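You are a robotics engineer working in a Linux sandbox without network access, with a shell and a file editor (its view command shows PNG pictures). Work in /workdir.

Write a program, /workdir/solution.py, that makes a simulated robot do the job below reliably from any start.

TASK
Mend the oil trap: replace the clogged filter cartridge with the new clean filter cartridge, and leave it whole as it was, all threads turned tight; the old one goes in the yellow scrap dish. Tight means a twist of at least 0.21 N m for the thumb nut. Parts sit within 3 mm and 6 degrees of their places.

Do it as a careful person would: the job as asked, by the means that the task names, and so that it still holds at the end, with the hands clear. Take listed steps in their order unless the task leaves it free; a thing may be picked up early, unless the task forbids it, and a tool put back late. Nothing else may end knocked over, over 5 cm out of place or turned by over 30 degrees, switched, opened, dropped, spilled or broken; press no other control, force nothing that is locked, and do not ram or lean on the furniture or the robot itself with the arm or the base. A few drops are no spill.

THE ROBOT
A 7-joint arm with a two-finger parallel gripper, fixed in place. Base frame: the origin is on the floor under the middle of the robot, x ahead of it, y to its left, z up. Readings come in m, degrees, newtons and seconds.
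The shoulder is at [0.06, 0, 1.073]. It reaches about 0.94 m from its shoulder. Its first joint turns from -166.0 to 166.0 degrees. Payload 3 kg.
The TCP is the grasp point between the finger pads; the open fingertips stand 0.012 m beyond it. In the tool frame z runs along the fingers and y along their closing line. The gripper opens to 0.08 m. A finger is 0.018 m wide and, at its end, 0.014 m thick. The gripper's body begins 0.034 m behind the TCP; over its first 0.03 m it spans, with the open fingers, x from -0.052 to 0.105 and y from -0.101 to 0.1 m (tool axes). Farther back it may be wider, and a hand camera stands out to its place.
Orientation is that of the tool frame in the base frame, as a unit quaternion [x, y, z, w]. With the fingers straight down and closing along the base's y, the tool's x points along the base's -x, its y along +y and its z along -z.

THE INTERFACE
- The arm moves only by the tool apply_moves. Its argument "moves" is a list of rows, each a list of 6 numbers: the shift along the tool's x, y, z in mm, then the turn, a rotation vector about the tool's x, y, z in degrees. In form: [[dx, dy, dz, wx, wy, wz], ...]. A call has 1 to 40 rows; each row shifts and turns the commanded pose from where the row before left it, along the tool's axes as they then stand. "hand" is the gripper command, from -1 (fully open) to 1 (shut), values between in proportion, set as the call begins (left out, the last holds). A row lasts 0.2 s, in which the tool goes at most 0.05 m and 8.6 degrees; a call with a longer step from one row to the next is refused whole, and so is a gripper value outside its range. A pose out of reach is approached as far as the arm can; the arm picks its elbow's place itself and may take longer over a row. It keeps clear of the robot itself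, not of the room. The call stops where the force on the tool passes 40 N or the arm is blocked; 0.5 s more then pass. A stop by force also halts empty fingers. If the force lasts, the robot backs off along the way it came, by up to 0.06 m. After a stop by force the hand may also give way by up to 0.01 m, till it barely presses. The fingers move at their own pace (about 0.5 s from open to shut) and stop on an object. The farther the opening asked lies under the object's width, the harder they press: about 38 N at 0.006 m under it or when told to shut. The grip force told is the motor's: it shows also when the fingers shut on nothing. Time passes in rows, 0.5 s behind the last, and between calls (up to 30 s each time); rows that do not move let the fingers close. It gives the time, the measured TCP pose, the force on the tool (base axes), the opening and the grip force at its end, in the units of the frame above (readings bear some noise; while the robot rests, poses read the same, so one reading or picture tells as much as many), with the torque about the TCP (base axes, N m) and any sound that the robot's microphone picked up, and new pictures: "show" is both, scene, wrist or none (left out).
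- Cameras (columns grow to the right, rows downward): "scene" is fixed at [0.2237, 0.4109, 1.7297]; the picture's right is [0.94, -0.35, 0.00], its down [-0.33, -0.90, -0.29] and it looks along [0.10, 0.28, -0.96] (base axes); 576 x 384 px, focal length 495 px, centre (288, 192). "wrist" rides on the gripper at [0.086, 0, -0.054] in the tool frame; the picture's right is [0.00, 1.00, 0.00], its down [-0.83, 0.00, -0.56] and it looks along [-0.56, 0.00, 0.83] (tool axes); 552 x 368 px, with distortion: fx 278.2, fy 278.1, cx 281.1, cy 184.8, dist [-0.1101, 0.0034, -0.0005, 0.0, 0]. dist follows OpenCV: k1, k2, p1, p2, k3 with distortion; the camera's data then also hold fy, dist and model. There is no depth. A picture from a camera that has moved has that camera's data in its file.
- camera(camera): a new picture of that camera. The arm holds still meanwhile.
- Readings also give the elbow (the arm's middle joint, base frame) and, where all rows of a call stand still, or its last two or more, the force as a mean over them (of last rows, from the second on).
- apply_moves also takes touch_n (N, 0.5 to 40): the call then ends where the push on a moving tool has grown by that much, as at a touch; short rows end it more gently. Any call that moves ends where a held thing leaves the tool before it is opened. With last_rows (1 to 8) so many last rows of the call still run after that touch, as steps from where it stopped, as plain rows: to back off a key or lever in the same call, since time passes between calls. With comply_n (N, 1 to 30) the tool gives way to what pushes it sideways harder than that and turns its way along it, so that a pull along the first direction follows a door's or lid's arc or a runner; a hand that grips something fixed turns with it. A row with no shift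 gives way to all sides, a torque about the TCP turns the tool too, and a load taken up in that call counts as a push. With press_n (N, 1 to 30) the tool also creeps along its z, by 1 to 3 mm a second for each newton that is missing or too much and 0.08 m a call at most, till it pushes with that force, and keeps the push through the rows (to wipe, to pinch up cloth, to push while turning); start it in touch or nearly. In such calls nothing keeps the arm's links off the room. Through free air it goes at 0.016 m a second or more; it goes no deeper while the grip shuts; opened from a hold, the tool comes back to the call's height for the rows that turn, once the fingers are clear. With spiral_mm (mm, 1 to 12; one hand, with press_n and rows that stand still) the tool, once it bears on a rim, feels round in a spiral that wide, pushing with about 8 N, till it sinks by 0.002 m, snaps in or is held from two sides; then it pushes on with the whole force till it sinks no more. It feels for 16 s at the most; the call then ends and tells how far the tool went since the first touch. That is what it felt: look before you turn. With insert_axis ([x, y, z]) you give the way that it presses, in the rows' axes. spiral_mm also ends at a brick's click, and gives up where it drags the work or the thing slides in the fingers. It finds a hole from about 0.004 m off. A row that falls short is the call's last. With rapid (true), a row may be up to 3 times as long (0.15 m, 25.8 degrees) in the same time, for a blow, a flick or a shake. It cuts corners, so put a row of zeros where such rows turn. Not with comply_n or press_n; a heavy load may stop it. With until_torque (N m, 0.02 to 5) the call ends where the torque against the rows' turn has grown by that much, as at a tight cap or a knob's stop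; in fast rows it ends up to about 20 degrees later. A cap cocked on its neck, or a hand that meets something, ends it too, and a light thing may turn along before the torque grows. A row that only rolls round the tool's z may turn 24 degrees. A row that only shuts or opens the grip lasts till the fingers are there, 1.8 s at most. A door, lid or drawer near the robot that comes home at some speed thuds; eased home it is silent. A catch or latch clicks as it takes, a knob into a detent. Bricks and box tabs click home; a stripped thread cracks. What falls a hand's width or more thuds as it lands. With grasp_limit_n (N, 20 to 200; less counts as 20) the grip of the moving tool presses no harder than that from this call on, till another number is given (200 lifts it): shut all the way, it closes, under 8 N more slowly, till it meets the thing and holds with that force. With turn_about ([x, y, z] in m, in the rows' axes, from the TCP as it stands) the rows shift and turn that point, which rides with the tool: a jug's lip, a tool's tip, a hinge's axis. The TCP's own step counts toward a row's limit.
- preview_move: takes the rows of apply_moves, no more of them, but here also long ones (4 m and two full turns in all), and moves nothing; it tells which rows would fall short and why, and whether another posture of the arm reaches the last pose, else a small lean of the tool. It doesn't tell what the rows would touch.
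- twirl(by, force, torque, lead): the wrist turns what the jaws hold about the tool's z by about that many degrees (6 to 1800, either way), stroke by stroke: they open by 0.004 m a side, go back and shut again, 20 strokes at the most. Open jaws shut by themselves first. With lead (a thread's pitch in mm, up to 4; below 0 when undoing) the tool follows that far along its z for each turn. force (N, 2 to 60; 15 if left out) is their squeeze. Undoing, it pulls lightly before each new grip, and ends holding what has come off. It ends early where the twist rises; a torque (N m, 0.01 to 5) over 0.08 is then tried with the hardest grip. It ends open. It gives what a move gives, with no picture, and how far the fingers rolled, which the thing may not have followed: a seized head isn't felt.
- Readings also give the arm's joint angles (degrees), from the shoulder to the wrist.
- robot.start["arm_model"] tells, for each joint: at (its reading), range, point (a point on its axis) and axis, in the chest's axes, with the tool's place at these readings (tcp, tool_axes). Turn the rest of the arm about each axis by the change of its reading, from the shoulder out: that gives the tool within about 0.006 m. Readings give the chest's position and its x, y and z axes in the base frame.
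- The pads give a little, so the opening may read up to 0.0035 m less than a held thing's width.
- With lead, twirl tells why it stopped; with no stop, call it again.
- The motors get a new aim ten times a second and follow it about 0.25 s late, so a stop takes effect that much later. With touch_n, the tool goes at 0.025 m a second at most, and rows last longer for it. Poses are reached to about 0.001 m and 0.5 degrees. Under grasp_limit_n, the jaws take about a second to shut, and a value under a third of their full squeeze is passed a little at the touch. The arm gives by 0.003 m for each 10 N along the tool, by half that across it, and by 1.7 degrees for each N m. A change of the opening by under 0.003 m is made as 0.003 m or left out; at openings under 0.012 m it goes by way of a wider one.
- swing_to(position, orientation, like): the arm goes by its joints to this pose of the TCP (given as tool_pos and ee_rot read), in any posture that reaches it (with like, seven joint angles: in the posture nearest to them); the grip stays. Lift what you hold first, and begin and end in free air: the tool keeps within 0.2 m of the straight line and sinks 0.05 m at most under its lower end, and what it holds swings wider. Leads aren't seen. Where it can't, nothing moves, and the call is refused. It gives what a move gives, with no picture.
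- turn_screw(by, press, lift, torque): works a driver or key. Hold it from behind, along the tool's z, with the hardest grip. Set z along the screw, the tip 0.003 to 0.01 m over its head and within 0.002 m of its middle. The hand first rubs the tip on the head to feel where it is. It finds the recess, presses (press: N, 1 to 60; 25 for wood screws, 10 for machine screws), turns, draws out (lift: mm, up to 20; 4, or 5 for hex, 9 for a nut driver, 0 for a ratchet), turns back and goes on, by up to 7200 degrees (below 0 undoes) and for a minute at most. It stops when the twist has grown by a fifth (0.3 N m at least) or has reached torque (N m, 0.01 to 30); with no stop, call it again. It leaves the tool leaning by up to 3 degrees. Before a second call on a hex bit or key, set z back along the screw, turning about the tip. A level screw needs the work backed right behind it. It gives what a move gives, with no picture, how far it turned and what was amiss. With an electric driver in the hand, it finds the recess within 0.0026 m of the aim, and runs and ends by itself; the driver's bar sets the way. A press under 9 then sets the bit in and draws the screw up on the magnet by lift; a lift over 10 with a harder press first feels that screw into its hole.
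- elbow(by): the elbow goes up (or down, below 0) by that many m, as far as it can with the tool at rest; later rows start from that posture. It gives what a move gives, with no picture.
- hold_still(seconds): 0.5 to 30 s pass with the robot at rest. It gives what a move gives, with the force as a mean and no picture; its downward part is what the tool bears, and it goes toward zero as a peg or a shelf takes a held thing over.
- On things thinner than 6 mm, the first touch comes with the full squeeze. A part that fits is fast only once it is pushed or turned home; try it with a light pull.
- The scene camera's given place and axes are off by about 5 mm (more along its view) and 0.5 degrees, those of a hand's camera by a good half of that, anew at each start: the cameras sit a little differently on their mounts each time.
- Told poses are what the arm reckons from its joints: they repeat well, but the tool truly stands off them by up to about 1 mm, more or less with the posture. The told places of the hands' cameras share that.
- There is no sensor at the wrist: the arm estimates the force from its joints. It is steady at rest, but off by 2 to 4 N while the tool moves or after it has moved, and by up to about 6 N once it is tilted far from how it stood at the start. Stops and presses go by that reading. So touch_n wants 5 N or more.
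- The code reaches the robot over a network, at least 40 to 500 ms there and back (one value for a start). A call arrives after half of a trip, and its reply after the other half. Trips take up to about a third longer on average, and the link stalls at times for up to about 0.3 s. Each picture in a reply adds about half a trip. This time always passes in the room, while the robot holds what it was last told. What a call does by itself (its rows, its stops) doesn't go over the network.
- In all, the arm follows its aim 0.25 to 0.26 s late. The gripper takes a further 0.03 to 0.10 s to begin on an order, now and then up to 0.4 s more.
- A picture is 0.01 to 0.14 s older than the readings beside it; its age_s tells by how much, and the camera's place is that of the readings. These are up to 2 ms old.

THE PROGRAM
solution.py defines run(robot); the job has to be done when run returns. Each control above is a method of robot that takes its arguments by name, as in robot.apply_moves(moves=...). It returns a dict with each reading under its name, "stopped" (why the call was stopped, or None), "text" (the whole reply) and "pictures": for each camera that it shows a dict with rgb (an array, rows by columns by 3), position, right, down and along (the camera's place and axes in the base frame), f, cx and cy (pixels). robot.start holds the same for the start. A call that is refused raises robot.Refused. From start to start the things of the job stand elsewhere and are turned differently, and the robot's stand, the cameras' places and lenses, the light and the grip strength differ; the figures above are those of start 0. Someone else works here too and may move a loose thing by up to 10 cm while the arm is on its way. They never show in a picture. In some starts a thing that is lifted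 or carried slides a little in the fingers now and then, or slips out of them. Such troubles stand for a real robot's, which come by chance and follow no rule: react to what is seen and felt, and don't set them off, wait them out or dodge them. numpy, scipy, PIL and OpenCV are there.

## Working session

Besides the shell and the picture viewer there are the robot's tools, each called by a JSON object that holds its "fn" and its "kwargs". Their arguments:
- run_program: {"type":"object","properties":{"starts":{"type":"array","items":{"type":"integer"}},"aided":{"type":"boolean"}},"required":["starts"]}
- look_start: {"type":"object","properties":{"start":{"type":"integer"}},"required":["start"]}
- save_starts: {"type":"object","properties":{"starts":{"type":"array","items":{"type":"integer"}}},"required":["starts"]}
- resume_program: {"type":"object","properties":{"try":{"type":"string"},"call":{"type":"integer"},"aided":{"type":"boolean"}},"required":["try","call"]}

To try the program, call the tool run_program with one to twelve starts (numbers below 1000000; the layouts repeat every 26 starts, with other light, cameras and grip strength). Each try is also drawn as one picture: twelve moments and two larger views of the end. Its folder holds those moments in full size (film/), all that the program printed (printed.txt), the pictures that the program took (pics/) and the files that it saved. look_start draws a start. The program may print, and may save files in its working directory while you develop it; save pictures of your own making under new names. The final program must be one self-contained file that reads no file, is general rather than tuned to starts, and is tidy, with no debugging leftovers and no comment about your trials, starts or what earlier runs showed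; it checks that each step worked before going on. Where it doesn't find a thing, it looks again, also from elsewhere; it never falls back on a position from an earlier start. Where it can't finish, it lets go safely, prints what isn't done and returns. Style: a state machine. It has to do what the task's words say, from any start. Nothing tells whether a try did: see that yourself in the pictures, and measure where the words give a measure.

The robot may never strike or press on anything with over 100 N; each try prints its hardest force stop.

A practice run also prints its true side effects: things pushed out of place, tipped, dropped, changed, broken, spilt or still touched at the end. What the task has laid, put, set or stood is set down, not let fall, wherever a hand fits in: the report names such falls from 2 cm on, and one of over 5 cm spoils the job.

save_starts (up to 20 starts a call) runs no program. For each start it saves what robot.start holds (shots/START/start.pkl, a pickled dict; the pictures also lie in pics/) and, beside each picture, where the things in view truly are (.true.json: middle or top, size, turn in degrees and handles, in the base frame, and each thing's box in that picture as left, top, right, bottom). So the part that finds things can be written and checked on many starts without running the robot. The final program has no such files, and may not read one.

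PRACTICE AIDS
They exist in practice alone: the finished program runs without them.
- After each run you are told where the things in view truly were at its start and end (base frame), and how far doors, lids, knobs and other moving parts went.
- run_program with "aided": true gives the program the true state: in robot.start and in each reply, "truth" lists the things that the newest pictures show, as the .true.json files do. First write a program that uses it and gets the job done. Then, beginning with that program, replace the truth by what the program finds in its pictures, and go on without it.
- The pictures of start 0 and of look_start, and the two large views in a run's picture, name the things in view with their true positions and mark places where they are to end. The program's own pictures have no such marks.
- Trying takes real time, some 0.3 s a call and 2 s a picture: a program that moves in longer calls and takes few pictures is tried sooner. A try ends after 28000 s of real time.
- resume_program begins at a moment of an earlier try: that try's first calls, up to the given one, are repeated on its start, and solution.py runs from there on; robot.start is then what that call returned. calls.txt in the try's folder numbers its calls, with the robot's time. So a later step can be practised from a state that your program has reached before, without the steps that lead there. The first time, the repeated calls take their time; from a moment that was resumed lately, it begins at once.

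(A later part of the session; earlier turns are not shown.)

```bash
cd /workdir && cat src/a_geom.py src/b_parts.py src/c_view.py
```

```text
from contextlib import contextmanager, suppress
from copy import copy
from enum import Enum
from functools import cache, cached_property
from itertools import islice, product

import cv2
import numpy as np
from scipy.spatial.transform import Rotation


# ------------------------------------------------------------------ geometry

UP = np.array([0.0, 0.0, 1.0])


def turn(axis, degrees):
    return Rotation.from_euler(axis, degrees, degrees=True).as_matrix()


def frame(position=(0, 0, 0), axes=np.eye(3)):
    pose = np.eye(4)
    pose[:3, :3], pose[:3, 3] = axes, position
    return pose


def upright(x, y, z, yaw=0.0):
    return frame((x, y, z), turn("z", yaw))


def nudge(step):
    """The pose of a shift (m) and a rotation vector (degrees)."""
    return frame(step[:3], Rotation.from_rotvec(step[3:], degrees=True).as_matrix())


def inverse(pose):
    return frame(-pose[:3, :3].T @ pose[:3, 3], pose[:3, :3].T)


def step_between(pose, other):
    step = inverse(pose) @ other
    return np.r_[step[:3, 3], Rotation.from_matrix(step[:3, :3]).as_rotvec(degrees=True)]


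def blend(pose, other, share):
    return pose @ nudge(step_between(pose, other) * share)


def close_by(pose, other, distance=0.008, angle=8):
    step = step_between(pose, other)
    return length(step[:3]) < distance and length(step[3:]) < angle


def carry(pose, points):
    return np.asarray(points) @ pose[:3, :3].T + pose[:3, 3]


def carry_all(poses, points):
    return np.einsum("nij,pj->npi", poses[:, :3, :3], points, optimize=True) + poses[:, None, :3, 3]


def raised(pose, height):
    return frame(UP * height) @ pose


def length(vectors):
    return np.linalg.norm(vectors, axis=-1)


def bearing(vector):
    return np.degrees(np.arctan2(vector[1], vector[0]))


def wrap(degrees, period=360.0):
    return (degrees + period / 2) % period - period / 2


def lean(pose):
    """Degrees between a pose's z axis and the vertical."""
    return np.degrees(np.arccos(np.clip(pose[2, 2], -1, 1)))


class Solid:
    """A prism along z over a rounded rectangle: a box, a cylinder or a tray."""

    def __init__(self, foot, top, half=(0, 0), radius=0.0, at=(0, 0)):
        self.foot, self.top, self.radius = foot, top, radius
        self.half, self.at = np.array(half, float), np.array(at, float)

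    def moved(self, shift):
        return Solid(self.foot + shift[2], self.top + shift[2], self.half, self.radius, self.at + shift[:2])

    def beside(self, points):
        out = np.abs(points[..., :2] - self.at) - self.half
        return length(np.maximum(out, 0)) + np.minimum(out.max(-1), 0) - self.radius

    def distance(self, points):
        return np.maximum(self.beside(points), np.maximum(self.foot - points[..., 2], points[..., 2] - self.top))

    def hides(self, points, eye, margin):
        """Whether the prism, grown by a margin, lies between the points and the eye."""
        ways = eye - points + 1e-9
        ends = (np.array([self.foot - margin, self.top + margin]) - points[:, 2:]) / ways[:, 2:]
        level = length(ways[:, :2])
        nearest = ((self.at - points[:, :2]) * ways[:, :2]).sum(1) / level ** 2
        reach = (length(self.half) + self.radius + margin) / level
        first = np.max([ends.min(1), nearest - reach, 0.001 / length(ways)], 0)
        last = np.min([ends.max(1), nearest + reach, np.ones(len(points))], 0)
        path = points + np.linspace(first, last, 11)[..., None] * ways
        return (first < last) & (self.beside(path) < margin).any(0)

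    def rim(self, z, spacing):
        """Line pieces (middle, direction) round the prism at a height."""
        middles, ways = [], []
        for quarter in range(4):
            spin = turn("z", 90 * quarter)[:2, :2]
            across, along = np.roll(self.half, quarter)
            for share in shares(2 * along, spacing):
                middles.append(spin @ (across + self.radius, along * (2 * share - 1)))
                ways.append(spin[:, 1])
            for share in shares(self.radius * np.pi / 2, spacing):
                out = turn("z", 90 * share)[:2, :2]
                middles.append(spin @ ((across, along) + self.radius * out[:, 0]))
                ways.append(spin @ out[:, 1])
        return np.insert(np.array(middles) + self.at, 2, z, 1), np.insert(np.array(ways), 2, 0, 1)

    def flanks(self, eye, spacing):
        """Line pieces of the two sides that bound a cylinder as seen from the eye."""
        sight = eye[:2] - self.at
        swing = np.degrees(np.arccos(min(1.0, self.radius / length(sight))))
        middles = [(*(self.at + self.radius * turn("z", bearing(sight) + side * swing)[:2, 0]),
                    self.foot + share * (self.top - self.foot))
                   for side in (-1, 1) for share in shares(self.top - self.foot, spacing)]
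        return np.array(middles), np.tile(UP, (len(middles), 1))


def shares(span, spacing):
    count = int(np.ceil(span / spacing))
    return (np.arange(count) + 0.5) / max(count, 1)


class Shape:
    """The solids that a thing fills, and the edges and the colour by which a camera knows it."""

    def __init__(self, solids, lines=(), flanks=(), spots=(), paint=None, glass=False, crisp=0.85):
        self.solids, self.lines, self.flanks = solids, list(lines), flanks
        self.spots, self.paint, self.glass = np.array(spots), paint, glass
        self.crisp = crisp  # the support that a good picture gives its outline
        self.round = bool(flanks)
        self.height = max(solid.top for solid in solids)
        self.middle = UP * (self.height + min(solid.foot for solid in solids)) / 2
        self.span = max(length(np.abs(solid.at) + solid.half) + solid.radius for solid in solids)

    @cached_property
    def skin(self):
        return np.vstack([solid.rim(z, 0.008)[0] for solid in self.solids
                          for z in np.linspace(solid.foot, solid.top, 2 + int((solid.top - solid.foot) / 0.025))])

    def with_part(self, shape, place, outlined):
        """This shape with an upright part on it, whose edges may count as its own."""
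        whole = copy(self)
        whole.solids = self.solids + [solid.moved(place[:3, 3]) for solid in shape.solids]
        if outlined:
            whole.lines = self.lines + [(carry(place, points), ways @ place[:3, :3].T) for points, ways in shape.lines]
        return whole

    def distance(self, points):
        return np.min([solid.distance(points) for solid in self.solids], axis=0)

    def hides(self, points, eye, margin=-0.0002):
        """Whether the shape lies between the points and the eye (all in its own frame)."""
        return np.any([solid.hides(points, eye, margin) for solid in self.solids], axis=0)

    def edges(self, eye):
        """The edge pieces that show from the eye; of glass only the outer contour."""
        pieces = self.lines + [solid.flanks(eye, 0.002) for solid in self.flanks]
        points, ways = (np.vstack(column) for column in zip(*pieces))
        keep = ~self.hides(points, eye)
        if self.glass:
            keep &= ~self.hides(points, 2 * points - eye)
        return points[keep], ways[keep]


def gap(shape, pose, other, other_pose):
    """The room between two shapes; below 0 where they overlap."""
    between = inverse(other_pose) @ pose
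    return min(other.distance(carry(between, shape.skin)).min(),
               shape.distance(carry(inverse(between), other.skin)).min())


def underside(shape, pose):
    return carry(pose, shape.skin)[:, 2].min()


# ----------------------------------------------------------------- the things
# Each thing's frame stands in the middle of its foot; lengths are in metres.

def ramp(value, low, high):
    return np.clip((value - low) / (high - low), 0, 1)


def tones(rgb):
    """Brightness, blueness and greenness of colours."""
    red, green, blue = np.moveaxis(np.log(rgb + 6.0), -1, 0)
    return rgb[..., 1], blue - red, green - (red + blue) / 2


def slate(light, blue, green):
    return ramp(blue, -0.12, -0.02) * ramp(blue, 0.75, 0.6) * ramp(light, 165, 145) * ramp(light, 40, 55) \
        * ramp(np.abs(green), 0.12, 0.08)


def cobalt(light, blue, green):
    return ramp(blue, 0.1, 0.55) * ramp(light, 35, 50)


def yellow(light, blue, green):
    return ramp(green, 0.13, 0.22) * ramp(blue, -0.3, -0.5)


def pale(light, blue, green):
    return ramp(light, 85, 130) * ramp(blue, -0.5, -0.35) * ramp(np.abs(green), 0.12, 0.07)


def charcoal(light, blue, green):
    return ramp(light, 150, 120) * ramp(blue, 0.2, 0.05) * ramp(blue, -0.55, -0.4) * ramp(np.abs(green), 0.14, 0.08)


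def ashen(light, blue, green):
    return ramp(light, 15, 30) * ramp(blue, 0.2, 0.08) * ramp(blue, -0.6, -0.45) * ramp(np.abs(green), 0.13, 0.08)


def smoky(light, blue, green):
    return ramp(blue, -0.45, -0.3) * ramp(light, 200, 170) * ramp(light, 30, 45) * ramp(green, -0.08, 0.03)


def brown(light, blue, green):
    return ramp(blue, -0.1, -0.3) * ramp(green, 0.2, 0.13)


def mint(light, blue, green):
    return ramp(green, 0.06, 0.1) * ramp(blue, -0.55, -0.45)


def ring(radius, z, spacing=0.002, at=(0, 0)):
    return Solid(z, z, radius=radius, at=at).rim(z, spacing)


def patch(half_x, half_y, z, count=(4, 3)):
    return [(x, y, z) for x in np.linspace(-half_x, half_x, count[0]) for y in np.linspace(-half_y, half_y, count[1])]


BOARD_TOP = 0.728
BOARD_THICKNESS = 0.008
STUD_SPACING = 0.056
STUD_TOP = 0.117
BLOCK_TOP = 0.0344
RECESS_FLOOR = 0.027
BAR_SEAT = 0.093
NUT_SEAT = 0.105
THREAD_LENGTH = 0.007
THREAD_PITCH = 0.00125
DISH_FLOOR = 0.004
FINGERTIP = 0.012


def board_shape():
    slab = Solid(-BOARD_THICKNESS, 0, (0.25, 0.155))
    return Shape([slab], [slab.rim(0, 0.01)], spots=patch(0.235, 0.14, 0, (9, 6)), paint=slate)


def leaflet_shape():
    """The leaflet leans back from its foot, behind the board; the board's y points away from the robot."""
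    return Shape([Solid(0, top, (0.25, 0.01), at=(0, y)) for y, top in ((0.01, 0.04), (0.035, 0.11), (0.065, 0.26))])


def base_shape():
    block = Solid(0, BLOCK_TOP, (0.078, 0.046))
    barbs = Solid(0.01, 0.026, (0.101, 0.007))
    studs = [Solid(BLOCK_TOP, STUD_TOP, radius=0.004, at=(side * STUD_SPACING, 0)) for side in (-1, 1)]
    lines = [block.rim(BLOCK_TOP, 0.003), block.rim(0, 0.006), ring(0.0305, BLOCK_TOP, 0.004)]
    return Shape([block, barbs, *studs], lines, spots=patch(0.06, 0.037, BLOCK_TOP, (4, 2)), paint=pale, crisp=0.75)


def bar_shape():
    bar = Solid(0, 0.012, (0.071, 0.013))
    holes = [ring(0.0058, 0.012, 0.0015, (side * STUD_SPACING, 0)) for side in (-1, 1)]
    return Shape([bar], [bar.rim(0.012, 0.002), bar.rim(0, 0.003), *holes], spots=patch(0.035, 0.007, 0.012, (5, 2)),
                 paint=cobalt)


def nut_shape():
    head, hub = Solid(0.005, 0.015, radius=0.0141), Solid(0, 0.005, radius=0.008)
    return Shape([head, hub], [head.rim(0.015, 0.0015), head.rim(0.005, 0.002), ring(0.0045, 0.015, 0.001)], [head],
                 ring(0.009, 0.015, 0.008)[0], charcoal, crisp=0.58)


def cartridge_shape(paint):
    caps = [Solid(0, 0.0033, radius=0.0189), Solid(0.0467, 0.05, radius=0.0189)]
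    pleats = Solid(0.0033, 0.0467, radius=0.0183)
    lines = [ring(0.0189, z) for z in (0, 0.0467, 0.05)] + [ring(0.0073, z) for z in (0, 0.05)]
    spots = np.vstack([ring(0.011, z, 0.02)[0] for z in (0.012, 0.03, 0.046)])
    return Shape([*caps, pleats], lines, [pleats], spots, paint, crisp=0.6)


def bowl_shape():
    wall, crown = Solid(0, 0.0615, radius=0.029), Solid(0.0615, 0.066, radius=0.0255)
    lines = [wall.rim(0, 0.002), wall.rim(wall.top, 0.002), crown.rim(crown.top, 0.002)]
    spots = np.vstack([ring(0.018, z, 0.02)[0] for z in (0.015, 0.035, 0.055)])
    return Shape([wall, crown], lines, [wall], spots, smoky, glass=True, crisp=0.36)


def dish_shape():
    tray = Solid(0, 0.024, (0.032, 0.047), 0.018)
    return Shape([tray], [tray.rim(0.024, 0.004)], spots=patch(0.025, 0.04, 0.016), paint=yellow)


def finger_solids(opening):
    """Each finger steps outward from its pad toward the gripper's body."""
    steps = ((-0.005, FINGERTIP, 0, 0.0137), (-0.012, -0.005, 0.009, 0.0195), (-0.019, -0.012, 0.012, 0.024),
             (-0.034, -0.019, 0.004, 0.027))
    return [Solid(foot, top, (0.009, (far - near) / 2), at=(0, side * (opening + near + far) / 2))
            for side in (-1, 1) for foot, top, near, far in steps]


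@cache
def hand_shape(opening):
    body = Solid(-0.11, -0.035, (0.018, 0.09), 0.01)
    plug = Solid(-0.11, -0.05, (0.012, 0.017), at=(-0.04, 0))
    camera = Solid(-0.11, -0.05, (0.038, 0.016), at=(0.067, 0))
    wrist = Solid(-0.25, -0.11, radius=0.06)
    return Shape([*finger_solids(opening), body, plug, camera, wrist])


BOARD, BASE, BAR, NUT, BOWL, DISH = board_shape(), base_shape(), bar_shape(), nut_shape(), bowl_shape(), dish_shape()
CLEAN, CLOGGED, LEAFLET = cartridge_shape(ashen), cartridge_shape(brown), leaflet_shape()
PEG = Shape([Solid(0, 0.006, radius=0.012, at=(0.162, -0.07))])  # in the board's frame


# -------------------------------------------------------------------- seeing

EDGE_CONTRAST = 6.0  # grey levels across 2 px at which an edge counts half


def grain_of(rgb):
    """The direction of the edges at each pixel, as a doubled angle of length up to 1."""
    dx, dy = (cv2.Sobel(rgb, cv2.CV_32F, *order, scale=0.25) for order in ((1, 0), (0, 1)))
    xx, yy, xy = (dx * dx).sum(2), (dy * dy).sum(2), (dx * dy).sum(2)
    return cv2.GaussianBlur(np.dstack([xx - yy, 2 * xy]) / (xx + yy + 2 * EDGE_CONTRAST ** 2)[..., None], (0, 0), 1.2)


class View:
    """A picture with its camera's place and lens."""

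    def __init__(self, picture):
        self.rgb = cv2.GaussianBlur(picture["rgb"].astype(np.float32), (0, 0), 0.7)
        self.grain = grain_of(self.rgb)
        axes = Rotation.from_matrix(np.column_stack([picture[key] for key in ("right", "down", "along")]))
        self.pose = frame(picture["position"], axes.as_matrix())
        self.focal = np.array([picture["f"], picture.get("fy", picture["f"])])
        self.centre = np.array([picture["cx"], picture["cy"]])
        self.dist = np.array(picture.get("dist", np.zeros(5)))
        self.gain = 1.0  # makes up for a picture that is too dark or too bright

    def shrunk(self, scale):
        """The same view with fewer pixels."""
        if scale > 0.95:
            return self
        small = copy(self)
        small.rgb = cv2.resize(self.rgb, None, fx=scale, fy=scale, interpolation=cv2.INTER_AREA)
        small.focal, small.centre = self.focal * scale, (self.centre + 0.5) * scale - 0.5
        small.grain = grain_of(small.rgb)
        return small

    def pixels(self, points):
        """Where points given in the camera's own frame show; far outside if they cannot."""
        depth = np.maximum(points[..., 2], 1e-4)
        x, y = points[..., 0] / depth, points[..., 1] / depth
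        k1, k2, p1, p2, k3 = self.dist
        r2 = x * x + y * y
        gain = np.where(r2 < 2.4, 1 + r2 * (k1 + r2 * (k2 + r2 * k3)), 9.0)
        bent = (x * gain + 2 * p1 * x * y + p2 * (r2 + 2 * x * x), y * gain + p1 * (r2 + 2 * y * y) + 2 * p2 * x * y)
        return np.stack(bent, -1) * self.focal + self.centre

    def project(self, points):
        return self.pixels(carry(inverse(self.pose), points))

    def covers(self, pixels, margin=2):
        rows, columns = self.rgb.shape[:2]
        return ((pixels >= margin) & (pixels <= (columns - 1 - margin, rows - 1 - margin))).all(-1)

    def sample(self, pixels, image=None):
        """The picture (or an image like it) at a table of pixels; 0 outside."""
        where = np.clip(pixels, -9, 9999).astype(np.float32)
        blocks = [cv2.remap(self.rgb if image is None else image, where[first:first + 30000], None, cv2.INTER_LINEAR)
                  for first in range(0, len(where), 30000)]
        return np.concatenate(blocks)

    def painted(self, paint):
        """How well each pixel's colour goes with a paint, from 0 to 1."""
        return paint(*tones(self.rgb * self.gain)).astype(np.float32)

    def likeness(self, points, ways):
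        """How well the picture shows each row of a table of edge pieces (in the camera's frame), up to 1."""
        pixels = self.pixels(points)
        dx, dy = np.moveaxis(self.pixels(points + 1e-4 * ways) - pixels, -1, 0)
        grain, size = self.sample(pixels, self.grain), np.hypot(dx, dy) + 1e-9
        shown = np.maximum((size * self.covers(pixels, 0)).sum(1), 0.6 * np.median(size, 1) * size.shape[1])
        return ((grain[..., 0] * (dy * dy - dx * dx) - grain[..., 1] * 2 * dx * dy) / size).sum(1) / shown

    def stands_out(self, shape, seen):
        """For poses in the camera's frame: how far the shape's colour differs from the ground round it as it should.
        Glass tints the board greener and the mat bluer."""
        inner = np.median(self.sample(self.pixels(carry_all(seen, shape.spots))), 1)[:, None]
        circle = ring(1.1 * np.hypot(shape.span, shape.middle[2]), 0, 0.012)[0]
        outer = self.sample(self.pixels(carry_all(seen, shape.middle[None]) + circle))
        if shape.glass:
            (_, blue, green), (_, ground_blue, ground_green) = tones(inner), tones(outer)
            greener = ramp(green - ground_green, 0.008, 0.022) * ramp(green - ground_green, 0.12, 0.08)
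            bluer = ramp(blue - ground_blue, 0.1, 0.2) * ramp(np.minimum(green, ground_green), 0.08, 0.12)
            return ramp(np.maximum(greener, bluer).mean(1), 0.1, 0.55)
        ratio = np.log((outer + 6) / (inner + 6))
        shade = ratio.mean(-1, keepdims=True)
        return ramp(length(ratio - shade) + 0.25 * np.abs(shade[..., 0]), 0.06, 0.12).mean(1) ** 2


class Sighting:
    """One thing in one picture; placed(x) is its pose in the camera's frame for the unknowns x."""

    def __init__(self, view, shape, placed, blockers=()):
        self.view, self.shape, self.placed, self.blockers = view, shape, placed, blockers

    def outline(self, x):
        """The edge points in plain view, with their pixels and the normals there."""
        pose = self.placed(x)
        points, ways = self.shape.edges(inverse(pose)[:3, 3])
        pixels = self.view.pixels(carry(pose, points))
        along = self.view.pixels(carry(pose, points + 1e-4 * ways)) - pixels
        keep = self.view.covers(pixels, 4)
        for shape, place in self.blockers:
            into = inverse(place)
            keep &= ~shape.hides(carry(into @ pose, points), into[:3, 3], 0.0008)
        normals = along[:, ::-1] * (1, -1) / (length(along)[:, None] + 1e-9)
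        self.share = keep.mean()
        return points[keep], ways[keep], pixels[keep], normals[keep]

    def contrast(self, pixels, normals, offsets):
        """How fast the colour changes across the outline, at these offsets (px) from it."""
        across = np.r_[offsets[0] - 1, offsets[0] - 0.5, offsets, offsets[-1] + 0.5, offsets[-1] + 1]
        line = pixels[:, None] + across[:, None] * normals[:, None]
        sideways = (normals[:, ::-1] * (1, -1))[:, None]
        colours = sum(self.view.sample(line + shift * sideways) for shift in (-1.5, 0, 1.5)) / 3
        return length(colours[:, 4:] - colours[:, :-4])

    def measure(self, x, reach):
        """Pairs the outline with the likeliest picture edge within reach (px)."""
        self.points, self.ways, pixels, self.normals = self.outline(x)
        self.found, self.trust = pixels, np.zeros(len(pixels))
        if not len(pixels):
            return
        offsets = np.arange(-reach - 0.5, reach + 0.6, 0.5)
        change = self.contrast(pixels, self.normals, offsets)
        before, here, after = change[:, :-2], change[:, 1:-1], change[:, 2:]
        merit = (here >= before) * (here > after) * here ** 2 / (here ** 2 + EDGE_CONTRAST ** 2)
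        best = np.arange(len(pixels)), np.argmax(merit * np.exp(-(offsets[1:-1] / reach) ** 2), 1)
        bend = np.minimum(before[best] - 2 * here[best] + after[best], -1e-6)
        offset = offsets[1:-1][best[1]] + np.clip(0.25 * (before[best] - after[best]) / bend, -0.25, 0.25)
        self.found, self.trust = pixels + offset[:, None] * self.normals, merit[best]

    def misfit(self, x):
        return ((self.view.pixels(carry(self.placed(x), self.points)) - self.found) * self.normals).sum(1)

    def support(self, x):
        """How well the picture bears out the visible outline, up to 1."""
        if self.share < 0.25:
            return 0.0
        pose = self.placed(x)
        return float(self.view.likeness(carry(pose, self.points)[None], self.ways[None] @ pose[:3, :3].T)[0])


def fit(sightings, spread, reaches=(6, 4, 2, 2), start=None):
    """The unknowns that lay the outlines on the picture edges; spread is how far each may be from 0."""
    spread = np.array(spread, float)
    x = np.zeros(len(spread)) if start is None else np.array(start, float)

    def misfits(at):
        return np.concatenate([sighting.misfit(at) for sighting in sightings])

    for reach in reaches:
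        for sighting in sightings:
            sighting.measure(x, reach)
        trust = np.concatenate([sighting.trust for sighting in sightings])
        misfit = misfits(x)
        slopes = np.column_stack([(misfits(x + step) - misfit) * 100 for step in np.diag(spread / 100)])
        change = np.zeros(len(x))
        for _ in range(8):
            weight = trust / (1 + ((misfit + slopes @ change) / (0.4 * reach)) ** 2) ** 2
            change = -np.linalg.solve(slopes.T @ (slopes * weight[:, None]) + np.eye(len(x)),
                                      slopes.T @ (weight * misfit) + x / spread)
        x = x + change * spread
    return x
```

```bash
cd /workdir && cat src/d_find.py src/e_arm.py src/f_bench.py
```

```text
def spun(poses, degrees):
    """The poses, each turned about its own z by its angle."""
    turns = np.tile(np.eye(4), (len(poses), 1, 1))
    turns[:, :3, :3] = Rotation.from_rotvec(np.outer(degrees, UP), degrees=True).as_matrix()
    return poses @ turns


def grid(centre, reach, step):
    """Points on a level disc."""
    line = step * np.arange(-(reach // step), reach // step + 1)
    shifts = np.stack(np.meshgrid(line, line, 0), -1).reshape(-1, 3)
    return centre + shifts[length(shifts) <= reach]


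def posed(points, attitudes):
    """Poses at each of the points in each of the attitudes."""
    poses = np.tile(np.eye(4), (len(points), len(attitudes), 1, 1))
    poses[:, :, :3, :3], poses[:, :, :3, 3] = attitudes, points[:, None]
    return poses.reshape(-1, 4, 4)


def yawed(angles, axes=np.eye(3)):
    return [turn("z", angle) @ axes for angle in angles]


def likeliest(view, shape, poses, count=5, spacing=0.005, outlined=True):
    """Those of the poses at which the picture looks most like the shape, no two of them close together."""
    seen = inverse(view.pose) @ poses
    shown = view.covers(view.pixels(carry_all(seen, shape.middle[None])[:, 0]), 0)
    poses, seen = poses[shown], seen[shown]
    if not len(poses):
        return []
    eyes = -np.einsum("nji,nj->ni", seen[:, :3, :3], seen[:, :3, 3])
    eye = np.median(eyes, 0)
    if shape.round:
        seen = spun(seen, bearing(eyes.T))
        eye = np.array([np.median(length(eyes[:, :2])), 0, eye[2]])
    score = np.ones(len(poses))
    if shape.paint:
        pixels = view.pixels(carry_all(seen, shape.spots))
        score = view.sample(pixels, view.painted(shape.paint)).sum(1) \
            / np.maximum(view.covers(pixels, 0).sum(1), 0.8 * len(shape.spots))
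    if shape.glass:
        score = score * view.stands_out(shape, seen)
    if outlined:
        kept = np.argsort(-score)[:max(1, np.sum(score > 0.6 * score.max()))]
        points, ways = (part[::max(1, len(part) // 70)] for part in shape.edges(eye))
        poses, score = poses[kept], score[kept] * np.concatenate([
            view.likeness(carry_all(some, points), carry_all(some, ways) - some[:, None, :3, 3])
            for some in np.array_split(seen[kept], len(kept) // 5000 + 1)])
    found = []
    while len(found) < count and score.max() > 0:
        found.append(poses[score.argmax()])
        score[length(poses[:, :3, 3] - found[-1][:3, 3]) < spacing] = 0
    return found


def settle(view, shape, pose, spread, axes=np.eye(3), blockers=(), reaches=(5, 3, 2)):
    """Support and pose of a shape's best fit near a pose; it may shift along and turn about the axes by spread."""
    pivot = frame(carry(pose, shape.middle), axes)
    into, rest = inverse(view.pose), inverse(pivot) @ pose
    sighting = Sighting(view, shape, lambda x: into @ pivot @ nudge(x) @ rest,
                        [(other, into @ place) for other, place in blockers])
    x = fit([sighting], np.maximum(spread, 1e-7), reaches)
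    return sighting.support(x), pivot @ nudge(x) @ rest


# ------------------------------------------------------------------- the arm

SHOULDER = np.array([0.06, 0.0, 1.073])
UPPER_ARM, FOREARM = 0.327, 0.393
DOWN = np.diag([-1.0, 1.0, -1.0])
STILL = [0.0] * 6
ROW_UNITS = np.array([1000, 1000, 1000, 1, 1, 1])
FULL_OPENING = 0.08
ROLL_RANGE = (-90, 180)  # headings that the last joint can hold, counted from the arm's own bearing
# Postures: the tool's place (outward and up from the shoulder), and the angles of shoulder, elbow and wrist.
PLAIN = (0.52, 0.0), (-8, 128, 60)
FOLDED = (0.096, 0.332), (-60, 110, 130)


class Trouble(Exception):
    """A step did not work out."""


def tool_axes(heading, pitch=0.0):
    """The tool pointing down with its camera looking along a heading; pitch raises the camera."""
    return turn("z", heading) @ DOWN @ turn("y", pitch)


def azimuth(point):
    return bearing(point - SHOULDER)


def radius(points):
    return length((points - SHOULDER)[..., :2])


def heading_of(tool):
    return bearing(tool[:3, 1]) - 90


def roll_of(tool):
    middle = np.mean(ROLL_RANGE)
    return middle + wrap(heading_of(tool) - azimuth(tool[:3, 3]) - middle)


def span_to(tool):
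    """The way from the shoulder to the wrist, along the tool's axis and across it."""
    shoulder = carry(inverse(tool), SHOULDER)
    return np.array([-shoulder[2] - 0.207, length(shoulder[:2]) - 0.088])


def overreach(tool):
    """How far a pose of the tool lies beyond the stretched arm."""
    return length(span_to(tool)) - 0.712


def backbend(tool):
    """Degrees by which the hand is bent outward from the forearm."""
    span = length(span_to(tool))
    return np.degrees(np.arccos(min(1, (FOREARM ** 2 + span ** 2 - UPPER_ARM ** 2) / (2 * FOREARM * span)))) \
        - bearing(span_to(tool))


def drawn_in(tool):
    """The pose itself, or the next one toward the robot that is in reach."""
    return frame(-max(0, overreach(tool)) * 1.1 * turn("z", azimuth(tool[:3, 3]))[:, 0]) @ tool


def in_reach(tool):
    return overreach(tool) <= 0 and backbend(tool) < 12 and lean(tool) > 114 \
        and ROLL_RANGE[0] <= roll_of(tool) <= ROLL_RANGE[1]


def row_between(pose, other):
    return (step_between(pose, other) * ROW_UNITS).tolist()


def rows_between(start, goal, step):
    """Rows along a straight line, turning the way round that the last joint allows."""
    begin, end = (azimuth(pose[:3, 3]) + roll_of(pose) for pose in (start, goal))
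    end = begin + wrap(end - begin) if close_by(start, goal, np.inf, 20) else end
    tilt = turn("z", -begin) @ start[:3, :3]
    swing = Rotation.from_matrix(tilt.T @ turn("z", -end) @ goal[:3, :3]).as_rotvec(degrees=True)
    shift = (goal - start)[:3, 3]
    count = int(max(length(shift) / step, (abs(end - begin) + length(swing)) / 8)) + 1
    poses = [frame(start[:3, 3] + share * shift, turn("z", begin + share * (end - begin)) @ tilt)
             @ nudge(np.r_[0, 0, 0, share * swing]) for share in np.arange(1, count) / count]
    poses = [start, *(map(drawn_in, poses) if step > 0.01 else poses), goal]
    return [row_between(*pair) for pair in zip(poses, poses[1:])]


class Arm:
    """The moves of the arm and the gripper; aim is the commanded pose and pose the measured one."""

    def __init__(self, robot):
        self.robot = robot
        self.note(robot.start)
        self.aim = self.pose
        self.cramped = False  # whether its posture has kept the arm from a pose

    def note(self, reading):
        self.reading = reading
        self.pose = frame(reading["tool_pos"], Rotation.from_quat(reading["ee_rot"]).as_matrix())
        self.width = reading["width"]
        last_joint = reading["joint angles"][-1]
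        self.roll = wrap(roll_of(self.pose) + last_joint) - last_joint

    def send(self, rows, **options):
        """Runs the rows; tells whether none of them was stopped."""
        for first in range(0, len(rows), 40):
            self.note(self.robot.apply_moves(moves=rows[first:first + 40], **options))
            self.cramped |= "out of reach" in self.reading["text"]
            if self.reading["stopped"] or "press_n" in options:
                self.aim = self.pose
                return not self.reading["stopped"]
        for row in rows:
            self.aim = self.aim @ nudge(row / ROW_UNITS)
        return True

    def rows_through(self, poses, step):
        """Rows from the aim through the poses, with a pause at each corner."""
        rows = []
        for start, goal in zip([self.aim, *poses], poses):
            rows += [STILL] * 2 * bool(rows) + rows_between(start, goal, step)
        return rows

    def trim(self):
        """The arm follows its aim with some play; in free air, half of the difference is taken for drift."""
        self.aim = blend(self.aim, self.pose, 0.5)

    def go(self, *poses, step=0.035):
        """Goes through free air."""
        free = self.send(self.rows_through(poses, step))
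        if free and not close_by(self.pose, poses[-1], 0.0015, 1):
            self.aim = self.pose
            free = self.send(self.rows_through(poses[-1:], 0.01))
        if not free or not close_by(self.pose, poses[-1], 0.004, 3):
            self.aim = self.pose
            raise Trouble(f"the arm did not get where it was sent ({self.reading['stopped'] or 'out of reach'})")
        self.cramped = False
        self.trim()

    def swing(self, way, posture):
        """Goes by the joints into a posture that points along a bearing; tells whether there was a way."""
        (out, up), (shoulder, elbow, wrist) = posture
        roll = np.clip(roll_of(self.pose), 0, 90)
        axes = Rotation.from_matrix(turn("z", way + roll - heading_of(self.pose)) @ self.pose[:3, :3])
        try:
            self.note(self.robot.swing_to(position=(SHOULDER + turn("z", way) @ (out, 0, up)).tolist(),
                                          orientation=axes.as_quat().tolist(),
                                          like=[way, shoulder, 0, elbow, 0, wrist, -roll]))
        except self.robot.Refused:
            return False
        self.aim = self.pose
        return True

    def straighten(self, way):
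        """Swings the arm from a high pose into its plain posture, pointing along a bearing. Where the camera's
        mast bars the way, the arm folds up over its shoulder to get past it."""
        self.cramped = False
        if not self.swing(way, PLAIN) \
                and any(self.swing(azimuth(self.pose[:3, 3]) + aside, FOLDED) for aside in (0, 25, -25)):
            self.swing(way, PLAIN)

    def feel(self, goal, force=7, slow=0.0):
        """Goes until something is touched, the last stretch slowly; tells whether it was."""
        for _ in range(3):
            shift = (self.aim - goal)[:3, 3]
            near = frame(shift * min(1.0, slow / max(length(shift), 1e-9))) @ goal
            if not self.send(rows_between(self.aim, near, 0.005) + rows_between(near, goal, 0.002), touch_n=force):
                return True
            if close_by(self.pose, goal, 0.006):
                self.trim()
                return False
            self.aim = self.pose
        return True

    def fingers(self, opening, squeeze=200, then=()):
        """Sets the opening, waits for the fingers, and then runs the rows."""
        return self.send([STILL, *then], hand=max(-1, 1 - 2 * opening / FULL_OPENING), grasp_limit_n=squeeze)

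    def rolling(self, degrees, rise=0.0):
        """Rows that turn the tool about its own axis, anticlockwise from above, and raise it."""
        count = int(abs(degrees) / 24.001) + 1
        return [[0.0, 0.0, float(-rise * 1000 / count), 0.0, 0.0, float(-degrees / count)]] * count


# ----------------------------------------------------------------- the bench

HAND_ROOM = 0.005  # the least room that a planned pose leaves round the hand
MAT_MARGIN = 0.075  # the mat under the board shows round it by this much at most
LEAFLET_FOOT = 0.19  # the leaflet stands at least this far behind the board's middle
LYING = turn("y", 90)
STAND_UP_PITCH = -28.0
ROLLS = np.arange(ROLL_RANGE[0] + 5, ROLL_RANGE[1], 10)  # that are tried where the hand is free to turn


def thinned(places):
    """The first places, and ever fewer of the later ones."""
    return places[np.unique(np.geomspace(1, len(places) + 1, 150).astype(int))[:-1] - 1]


def nearest_first(places, here):
    turned = np.abs(wrap(bearing(places[:, :3, 0].T) - bearing(here[:3, 0])))
    return places[np.argsort(length((places - here)[:, :3, 3]) + 0.0007 * turned)]


class Thing:
    """A thing of the job. It rests on the bench, sits on the trap or is in the hand."""

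    def __init__(self, name, shape, width=0.0, grip_height=0.0, seat=None, squeeze=200):
        self.name, self.shape, self.width, self.grip_height = name, shape, width, grip_height
        self.seat, self.squeeze = None if seat is None else frame(seat), squeeze
        self.holder, self.local = None, None
        self.fallen_at = None  # where it has dropped out of the fingers
        self.outlined = not shape.glass  # whether its edges tell where the trap is, as they do until it is taken off
        self.opening = min(FULL_OPENING, width + (0.019 if shape.glass else 0.014))

    @property
    def pose(self):
        """None as long as the thing has not been seen."""
        if self.holder is None:
            return self.local
        return None if self.holder.pose is None else self.holder.pose @ self.local

    @property
    def middle(self):
        return carry(self.pose, self.shape.middle)

    @property
    def lying(self):
        return lean(self.pose) > 45

    @property
    def fallen(self):
        return self.fallen_at is not None

    def put(self, pose, holder=None):
        self.holder, self.local = holder, pose if holder is None else inverse(holder.pose) @ pose

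    @contextmanager
    def supposed_at(self, place):
        actual = self.holder, self.local
        self.put(place)
        yield
        self.holder, self.local = actual

    def is_part_of(self, thing):
        return thing is self or thing is self.holder


class Bench:
    """What is known of the things, and the choice of grips and places that this allows."""

    def __init__(self):
        self.board = Thing("board", BOARD)
        self.dish = Thing("scrap dish", DISH)
        self.trap = Thing("oil trap", BASE, 0.026, BAR_SEAT + 0.0135)
        self.clean = Thing("clean cartridge", CLEAN, 0.038, 0.041, UP * RECESS_FLOOR, 25)
        self.clogged = Thing("clogged cartridge", CLOGGED, 0.038, 0.041, UP * RECESS_FLOOR, 25)
        self.bowl = Thing("bowl", BOWL, 0.058, 0.049, UP * RECESS_FLOOR, 25)
        self.bar = Thing("clamp bar", BAR, 0.026, 0.0135, UP * BAR_SEAT)
        self.nuts = [Thing(name, NUT, 0.028, 0.0145, (side * STUD_SPACING, 0, NUT_SEAT))
                     for name, side in (("first thumb nut", -1), ("second thumb nut", 1))]
        for part in (self.clogged, self.bowl, self.bar, *self.nuts):
            part.holder, part.local = self.trap, part.seat
        self.things = [self.dish, self.trap, self.clean, self.clogged, self.bowl, self.bar, *self.nuts]
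        self.mat_views = []
        self.blocked = []  # shapes and poses at which setting a thing down has failed

    def others(self, thing):
        """The shapes and poses of all known things but this one and its parts."""
        return [(other.shape, other.pose) for other in self.things
                if not other.is_part_of(thing) and other.pose is not None]

    def whole(self, thing):
        """A thing's shape with the parts that sit on it."""
        shape = thing.shape
        for part in self.things:
            if part.holder is thing:
                shape = shape.with_part(part.shape, part.local, part.outlined)
        return shape

    def fixtures(self, thing):
        """The board's peg, and the leaflet as near as it can be with the thing in front of it."""
        foot = LEAFLET_FOOT
        if thing.holder is None and thing.pose is not None:
            foot = max(foot, carry(inverse(self.board.pose) @ thing.pose, thing.shape.skin)[:, 1].max() + 0.006)
        return [(PEG, self.board.pose), (LEAFLET, self.board.pose @ frame((0, foot, 0)))]

    def obstacles(self, thing):
        """What a thing and the hand at it keep clear of, with the clogged cartridge's future place."""
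        to_come = self.dish_places()[:1] if self.clogged.holder is self.trap and thing is not self.clogged else []
        return self.others(thing) + self.fixtures(thing) + [(CLOGGED, place) for place in to_come]

    def inside(self, thing, points):
        """How far inside a thing's footprint the points lie."""
        return -thing.shape.solids[0].beside(carry(inverse(thing.pose), points))

    def floor(self, points, thing=None):
        """The height of what a thing would stand on at these points."""
        height = BOARD_TOP - BOARD_THICKNESS * (self.inside(self.board, points) < -0.008)
        if thing not in (None, self.dish, self.trap):
            ledges = [(self.trap, BLOCK_TOP), (self.bar, BAR.height)] * thing.fallen
            for support, top in [(self.dish, DISH_FLOOR), *ledges]:
                if support.pose is not None and support is not thing:
                    height = np.where(self.inside(support, points) > 0, support.pose[2, 3] + top, height)
        return height

    def on_mat(self, points):
        """Whether a picture has shown the bare mat at these points."""
        return np.max([view.sample(view.project(points), view.painted(mint)) for view in self.mat_views], 0) > 0.5

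    def room(self, thing, tool, opening=None):
        """The room round the open hand at a thing, counted up to 2 cm."""
        hand = hand_shape(opening or thing.opening)
        skin = carry(tool, hand.skin)
        behind_tips = skin[hand.skin[:, 2] < -0.03]
        gaps = [gap(hand, tool, shape, pose) for shape, pose in [*self.obstacles(thing), (BOARD, self.board.pose)]
                if carry(pose, shape.skin)[:, 2].max() > skin[:, 2].min()
                and length((pose - tool)[:2, 3]) < shape.span + 0.16]
        return min(0.02, (behind_tips[:, 2] - self.floor(behind_tips)).min(), *gaps)

    def roomiest(self, thing, tools, roll=45, opening=None):
        """Those poses of the tool that are in reach and leave room, the best first."""
        rated = [(self.room(thing, tool, opening), tool) for tool in tools if in_reach(tool)]
        rated.sort(key=lambda pair: abs(roll_of(pair[1]) - roll) * 2e-5 - pair[0])
        return [tool for room, tool in rated if room >= HAND_ROOM]

    def grip(self, thing, heading, pitch):
        """The tool's pose for gripping a thing; a lying one is taken near its top end, by the upright hand with
        the fingertips higher than the board's peg."""
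        axes = tool_axes(heading, pitch)
        if thing.lying:
            above_axis = 0.0025 if abs(pitch) > 5 else max(0.0025, 0.0235 - thing.shape.span)
            return frame(carry(thing.pose, (thing.shape.height - 0.017) * UP) - above_axis * axes[:, 2], axes)
        height = max(thing.grip_height, 0.0135 + 0.009 * abs(np.sin(np.radians(pitch))))
        return frame(thing.pose[:3, 3] + height * UP, axes)

    def grip_like(self, thing, tool):
        """The grip nearest to this pose of the tool."""
        heading = heading_of(tool)
        if thing.lying or not thing.shape.round:
            heading += wrap(bearing(thing.pose[:3, 2 if thing.lying else 0]) - heading, 180)
        return self.grip(thing, heading, np.degrees(np.arcsin(tool[2, 0])))

    def grips(self, thing, steepest=40):
        """The grips that a thing allows where it is, the most upright first."""
        if thing.lying or not thing.shape.round:
            headings = bearing(thing.pose[:3, 2 if thing.lying else 0]) + np.array([0, 180])
        else:
            headings = azimuth(thing.middle) + ROLLS
        for pitch in range(0, min(steepest, 10 if thing is self.trap else 40) + 1, 10):
            tools = [self.grip(thing, heading, way) for heading in headings for way in {pitch, -pitch}]
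            yield from (tool for tool in self.roomiest(thing, tools)
                        if gap(hand_shape(thing.opening), tool, thing.shape, thing.pose) > 0.003)

    def touches(self, thing):
        """The poses at which one fingertip of the wide open hand lies on a thing, the most upright first."""
        offsets = [0] if thing.shape.round else [0, 0.03, -0.03, 0.055, -0.055]
        for pitch, offset in product((0, 20, -20, 40, -40, 55), offsets):
            top, headings = carry(thing.pose, (offset, 0, thing.shape.height)), azimuth(thing.middle) + ROLLS
            if thing.lying:
                top = thing.middle + thing.shape.span * UP
                headings = bearing(thing.pose[:3, 2]) + np.arange(0, 360, 180 if pitch else 10)
            tips = [(-0.009 * np.sign(pitch), side * (FULL_OPENING / 2 + 0.007), FINGERTIP) for side in (-1, 1)]
            tools = [frame(top, tool_axes(heading, pitch)) @ inverse(frame(tip))
                     for heading in headings for tip in tips]
            yield from self.roomiest(thing, tools, opening=FULL_OPENING)[:12]

    def standing_grips(self, thing):
        """The grip, if there is one, from which a quarter turn of the hand stands a lying thing up."""
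        return self.roomiest(thing, [self.grip(thing, bearing(-thing.pose[:3, 2]), STAND_UP_PITCH)])

    def handy(self, thing):
        """Whether a thing stands where the upright hand can take it."""
        return not thing.lying and next(self.grips(thing, 0), None) is not None

    def holds(self, thing, held, goal, roll=45):
        """The tool's poses that bring a thing, held so, to a goal; the best first."""
        spins = [0]
        if thing.shape.round and lean(goal) < 45:
            spins = roll - roll_of(goal @ inverse(held)) + np.arange(0, 360, 10)
        return self.roomiest(thing, [goal @ frame(axes=axes) @ inverse(held) for axes in yawed(spins)], roll)

    def hold_like(self, thing, goal, tool):
        """The hold nearest to this pose of the tool that brings a held thing to a goal."""
        if thing.shape.round and lean(goal) < 45:
            goal = goal @ upright(0, 0, 0, heading_of(tool) - heading_of(goal @ inverse(thing.local)))
        return goal @ inverse(thing.local)

    def places(self, thing, lying=False, taken=()):
        """Free, level places for a thing on the board or the mat, the roomiest first."""
        shape = thing.shape
        points = grid(self.board.pose[:3, 3], 0.36, 0.01)
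        points[:, 2] = self.floor(points)
        points = points[(radius(points) > 0.4) & (radius(points) < 0.78)]
        turns = [0] if shape.round and not lying else range(0, 360, 15)
        places = posed(points, yawed(turns, LYING if lying else np.eye(3)))
        if lying:
            places = frame(UP * shape.span) @ places @ frame(-shape.middle)
        outline = carry_all(places, shape.skin[::len(shape.skin) // 24])
        depth = self.inside(self.board, outline)
        surroundings = outline + 0.012 * (outline - outline.mean(1, keepdims=True)) / shape.span
        surroundings[..., 2] = BOARD_TOP - BOARD_THICKNESS
        on_mat = (depth.max(1) < -0.01) & (depth.min(1) > -MAT_MARGIN) & self.on_mat(surroundings).all(1)
        room = np.where(on_mat, 0.025, np.minimum(0.05, 3 * depth.min(1)))
        places, outline, room = places[room > 0.02], outline[room > 0.02], room[room > 0.02]
        for other, pose in [*self.obstacles(thing), *self.blocked, *taken]:
            points = carry(inverse(pose), outline)
            for solid in other.solids:
                room = np.minimum(room, (solid.distance if lean(pose) > 45 else solid.beside)(points).min(1))
        far = np.maximum(radius(places[:, :3, 3]) - 0.7, 0)
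        order = np.argsort(0.01 * length((places - self.trap.pose)[:, :2, 3]) + 0.3 * far - room)
        return places[order[room[order] > 0.012]]

    def parking(self, thing, lying=False):
        """Places for a held thing that leave room for the parts still to come off, and for the clean cartridge."""
        taken = []
        for part in (self.bar, self.bowl):
            if part.holder is self.trap:
                taken += [(part.shape, place) for place in self.places(part, taken=taken)[:1]]
        waiting = self.clean.holder is None and self.clean.pose is not None and self.handy(self.clean)
        for places in (self.places(thing, lying, taken), self.places(thing, lying)):
            for place in thinned(places):
                tools = self.holds(thing, thing.local, place, roll_of(thing.holder.pose))
                if tools and self.room(thing, tools[0]) > 2 * HAND_ROOM:
                    with thing.supposed_at(place):
                        usable = (not lying or self.standing_grips(thing)) and (not waiting or self.handy(self.clean))
                    if usable:
                        yield place

    def dish_places(self):
        """Places for a cartridge on the dish's floor, from its middle toward the robot."""
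        inward = -turn("z", azimuth(self.dish.middle))[:, 0]
        feet = self.dish.pose[:3, 3] + DISH_FLOOR * UP + np.outer([0, 0.01, 0.02, 0.03], inward)
        return [frame(foot) for foot in feet if self.inside(self.dish, foot) > 0.032]

    def stud_reach(self, pose):
        return radius(carry(pose, [nut.seat[:3, 3] for nut in self.nuts])).max()

    def way_is_free(self, thing, place, fixed=()):
        """Whether a thing can go straight to a place without coming closer to the other things or the fixed ones."""
        path = [blend(thing.pose, place, share) for share in np.linspace(0, 1, 7)]
        for other in [*self.others(thing), *fixed]:
            gaps = [gap(thing.shape, pose, *other) for pose in path]
            if gaps[-1] < 0.003 or min(gaps) < min(0.008, gaps[0], gaps[-1]) - 0.001:
                return False
        return True

    def can_slide(self, thing, place):
        """Whether a thing can slide straight to a place, staying on the board or on the mat."""
        depth, fixed = self.inside(self.board, carry(place, thing.shape.skin)).min(), self.fixtures(thing)
        if underside(thing.shape, place) > BOARD_TOP - BOARD_THICKNESS / 2:
            return depth > 0 and self.way_is_free(thing, place, fixed)
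        return depth > -MAT_MARGIN and self.way_is_free(thing, place, [*fixed, (BOARD, self.board.pose)])

    def trap_place(self):
        """The nearest place for the trap at which both nuts are well in reach."""
        here, footprint = self.trap.pose, BASE.solids[0].rim(0, 0.02)[0]
        for place in nearest_first(posed(grid(here[:3, 3], 0.16, 0.01), yawed(range(-24, 25, 8), here[:3, :3])), here):
            if self.stud_reach(place) < 0.78 and self.inside(self.board, carry(place, footprint)).min() > 0.003 \
                    and all(gap(BASE, place, *obstacle) > 0.02 for obstacle in self.obstacles(self.trap)) \
                    and self.way_is_free(self.trap, place):
                return place
        raise Trouble("there is no free place for the trap within reach")

    def way_out(self, thing):
        """A touch on a thing's top, and the nearest place where it is easily gripped to which that can draw it.
        A lying thing is drawn lengthways, so that it does not roll."""
        here, touches = thing.pose, [*islice(self.touches(thing), 40)]
        points = grid(here[:3, 3], 0.15, 0.012)
        if thing.lying:
            points = carry(here, np.outer(np.arange(-0.15, 0.15, 0.008), UP))
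        for place in nearest_first(posed(points, [here[:3, :3]]), here):
            if touches and self.can_slide(thing, place):
                with thing.supposed_at(place):
                    room = max((self.room(thing, grip) for grip in self.grips(thing, 40 * thing.lying)), default=0)
                if room > (1.4 if thing.lying else 2) * HAND_ROOM:
                    shifts = [frame((place - here)[:3, 3] * share) for share in np.linspace(1, 0.1, 7)]
                    for touch in touches:
                        if all(self.roomiest(thing, [shift @ touch], opening=FULL_OPENING) for shift in shifts):
                            return touch, place
        raise Trouble(f"the hand cannot get at the {thing.name}")
```

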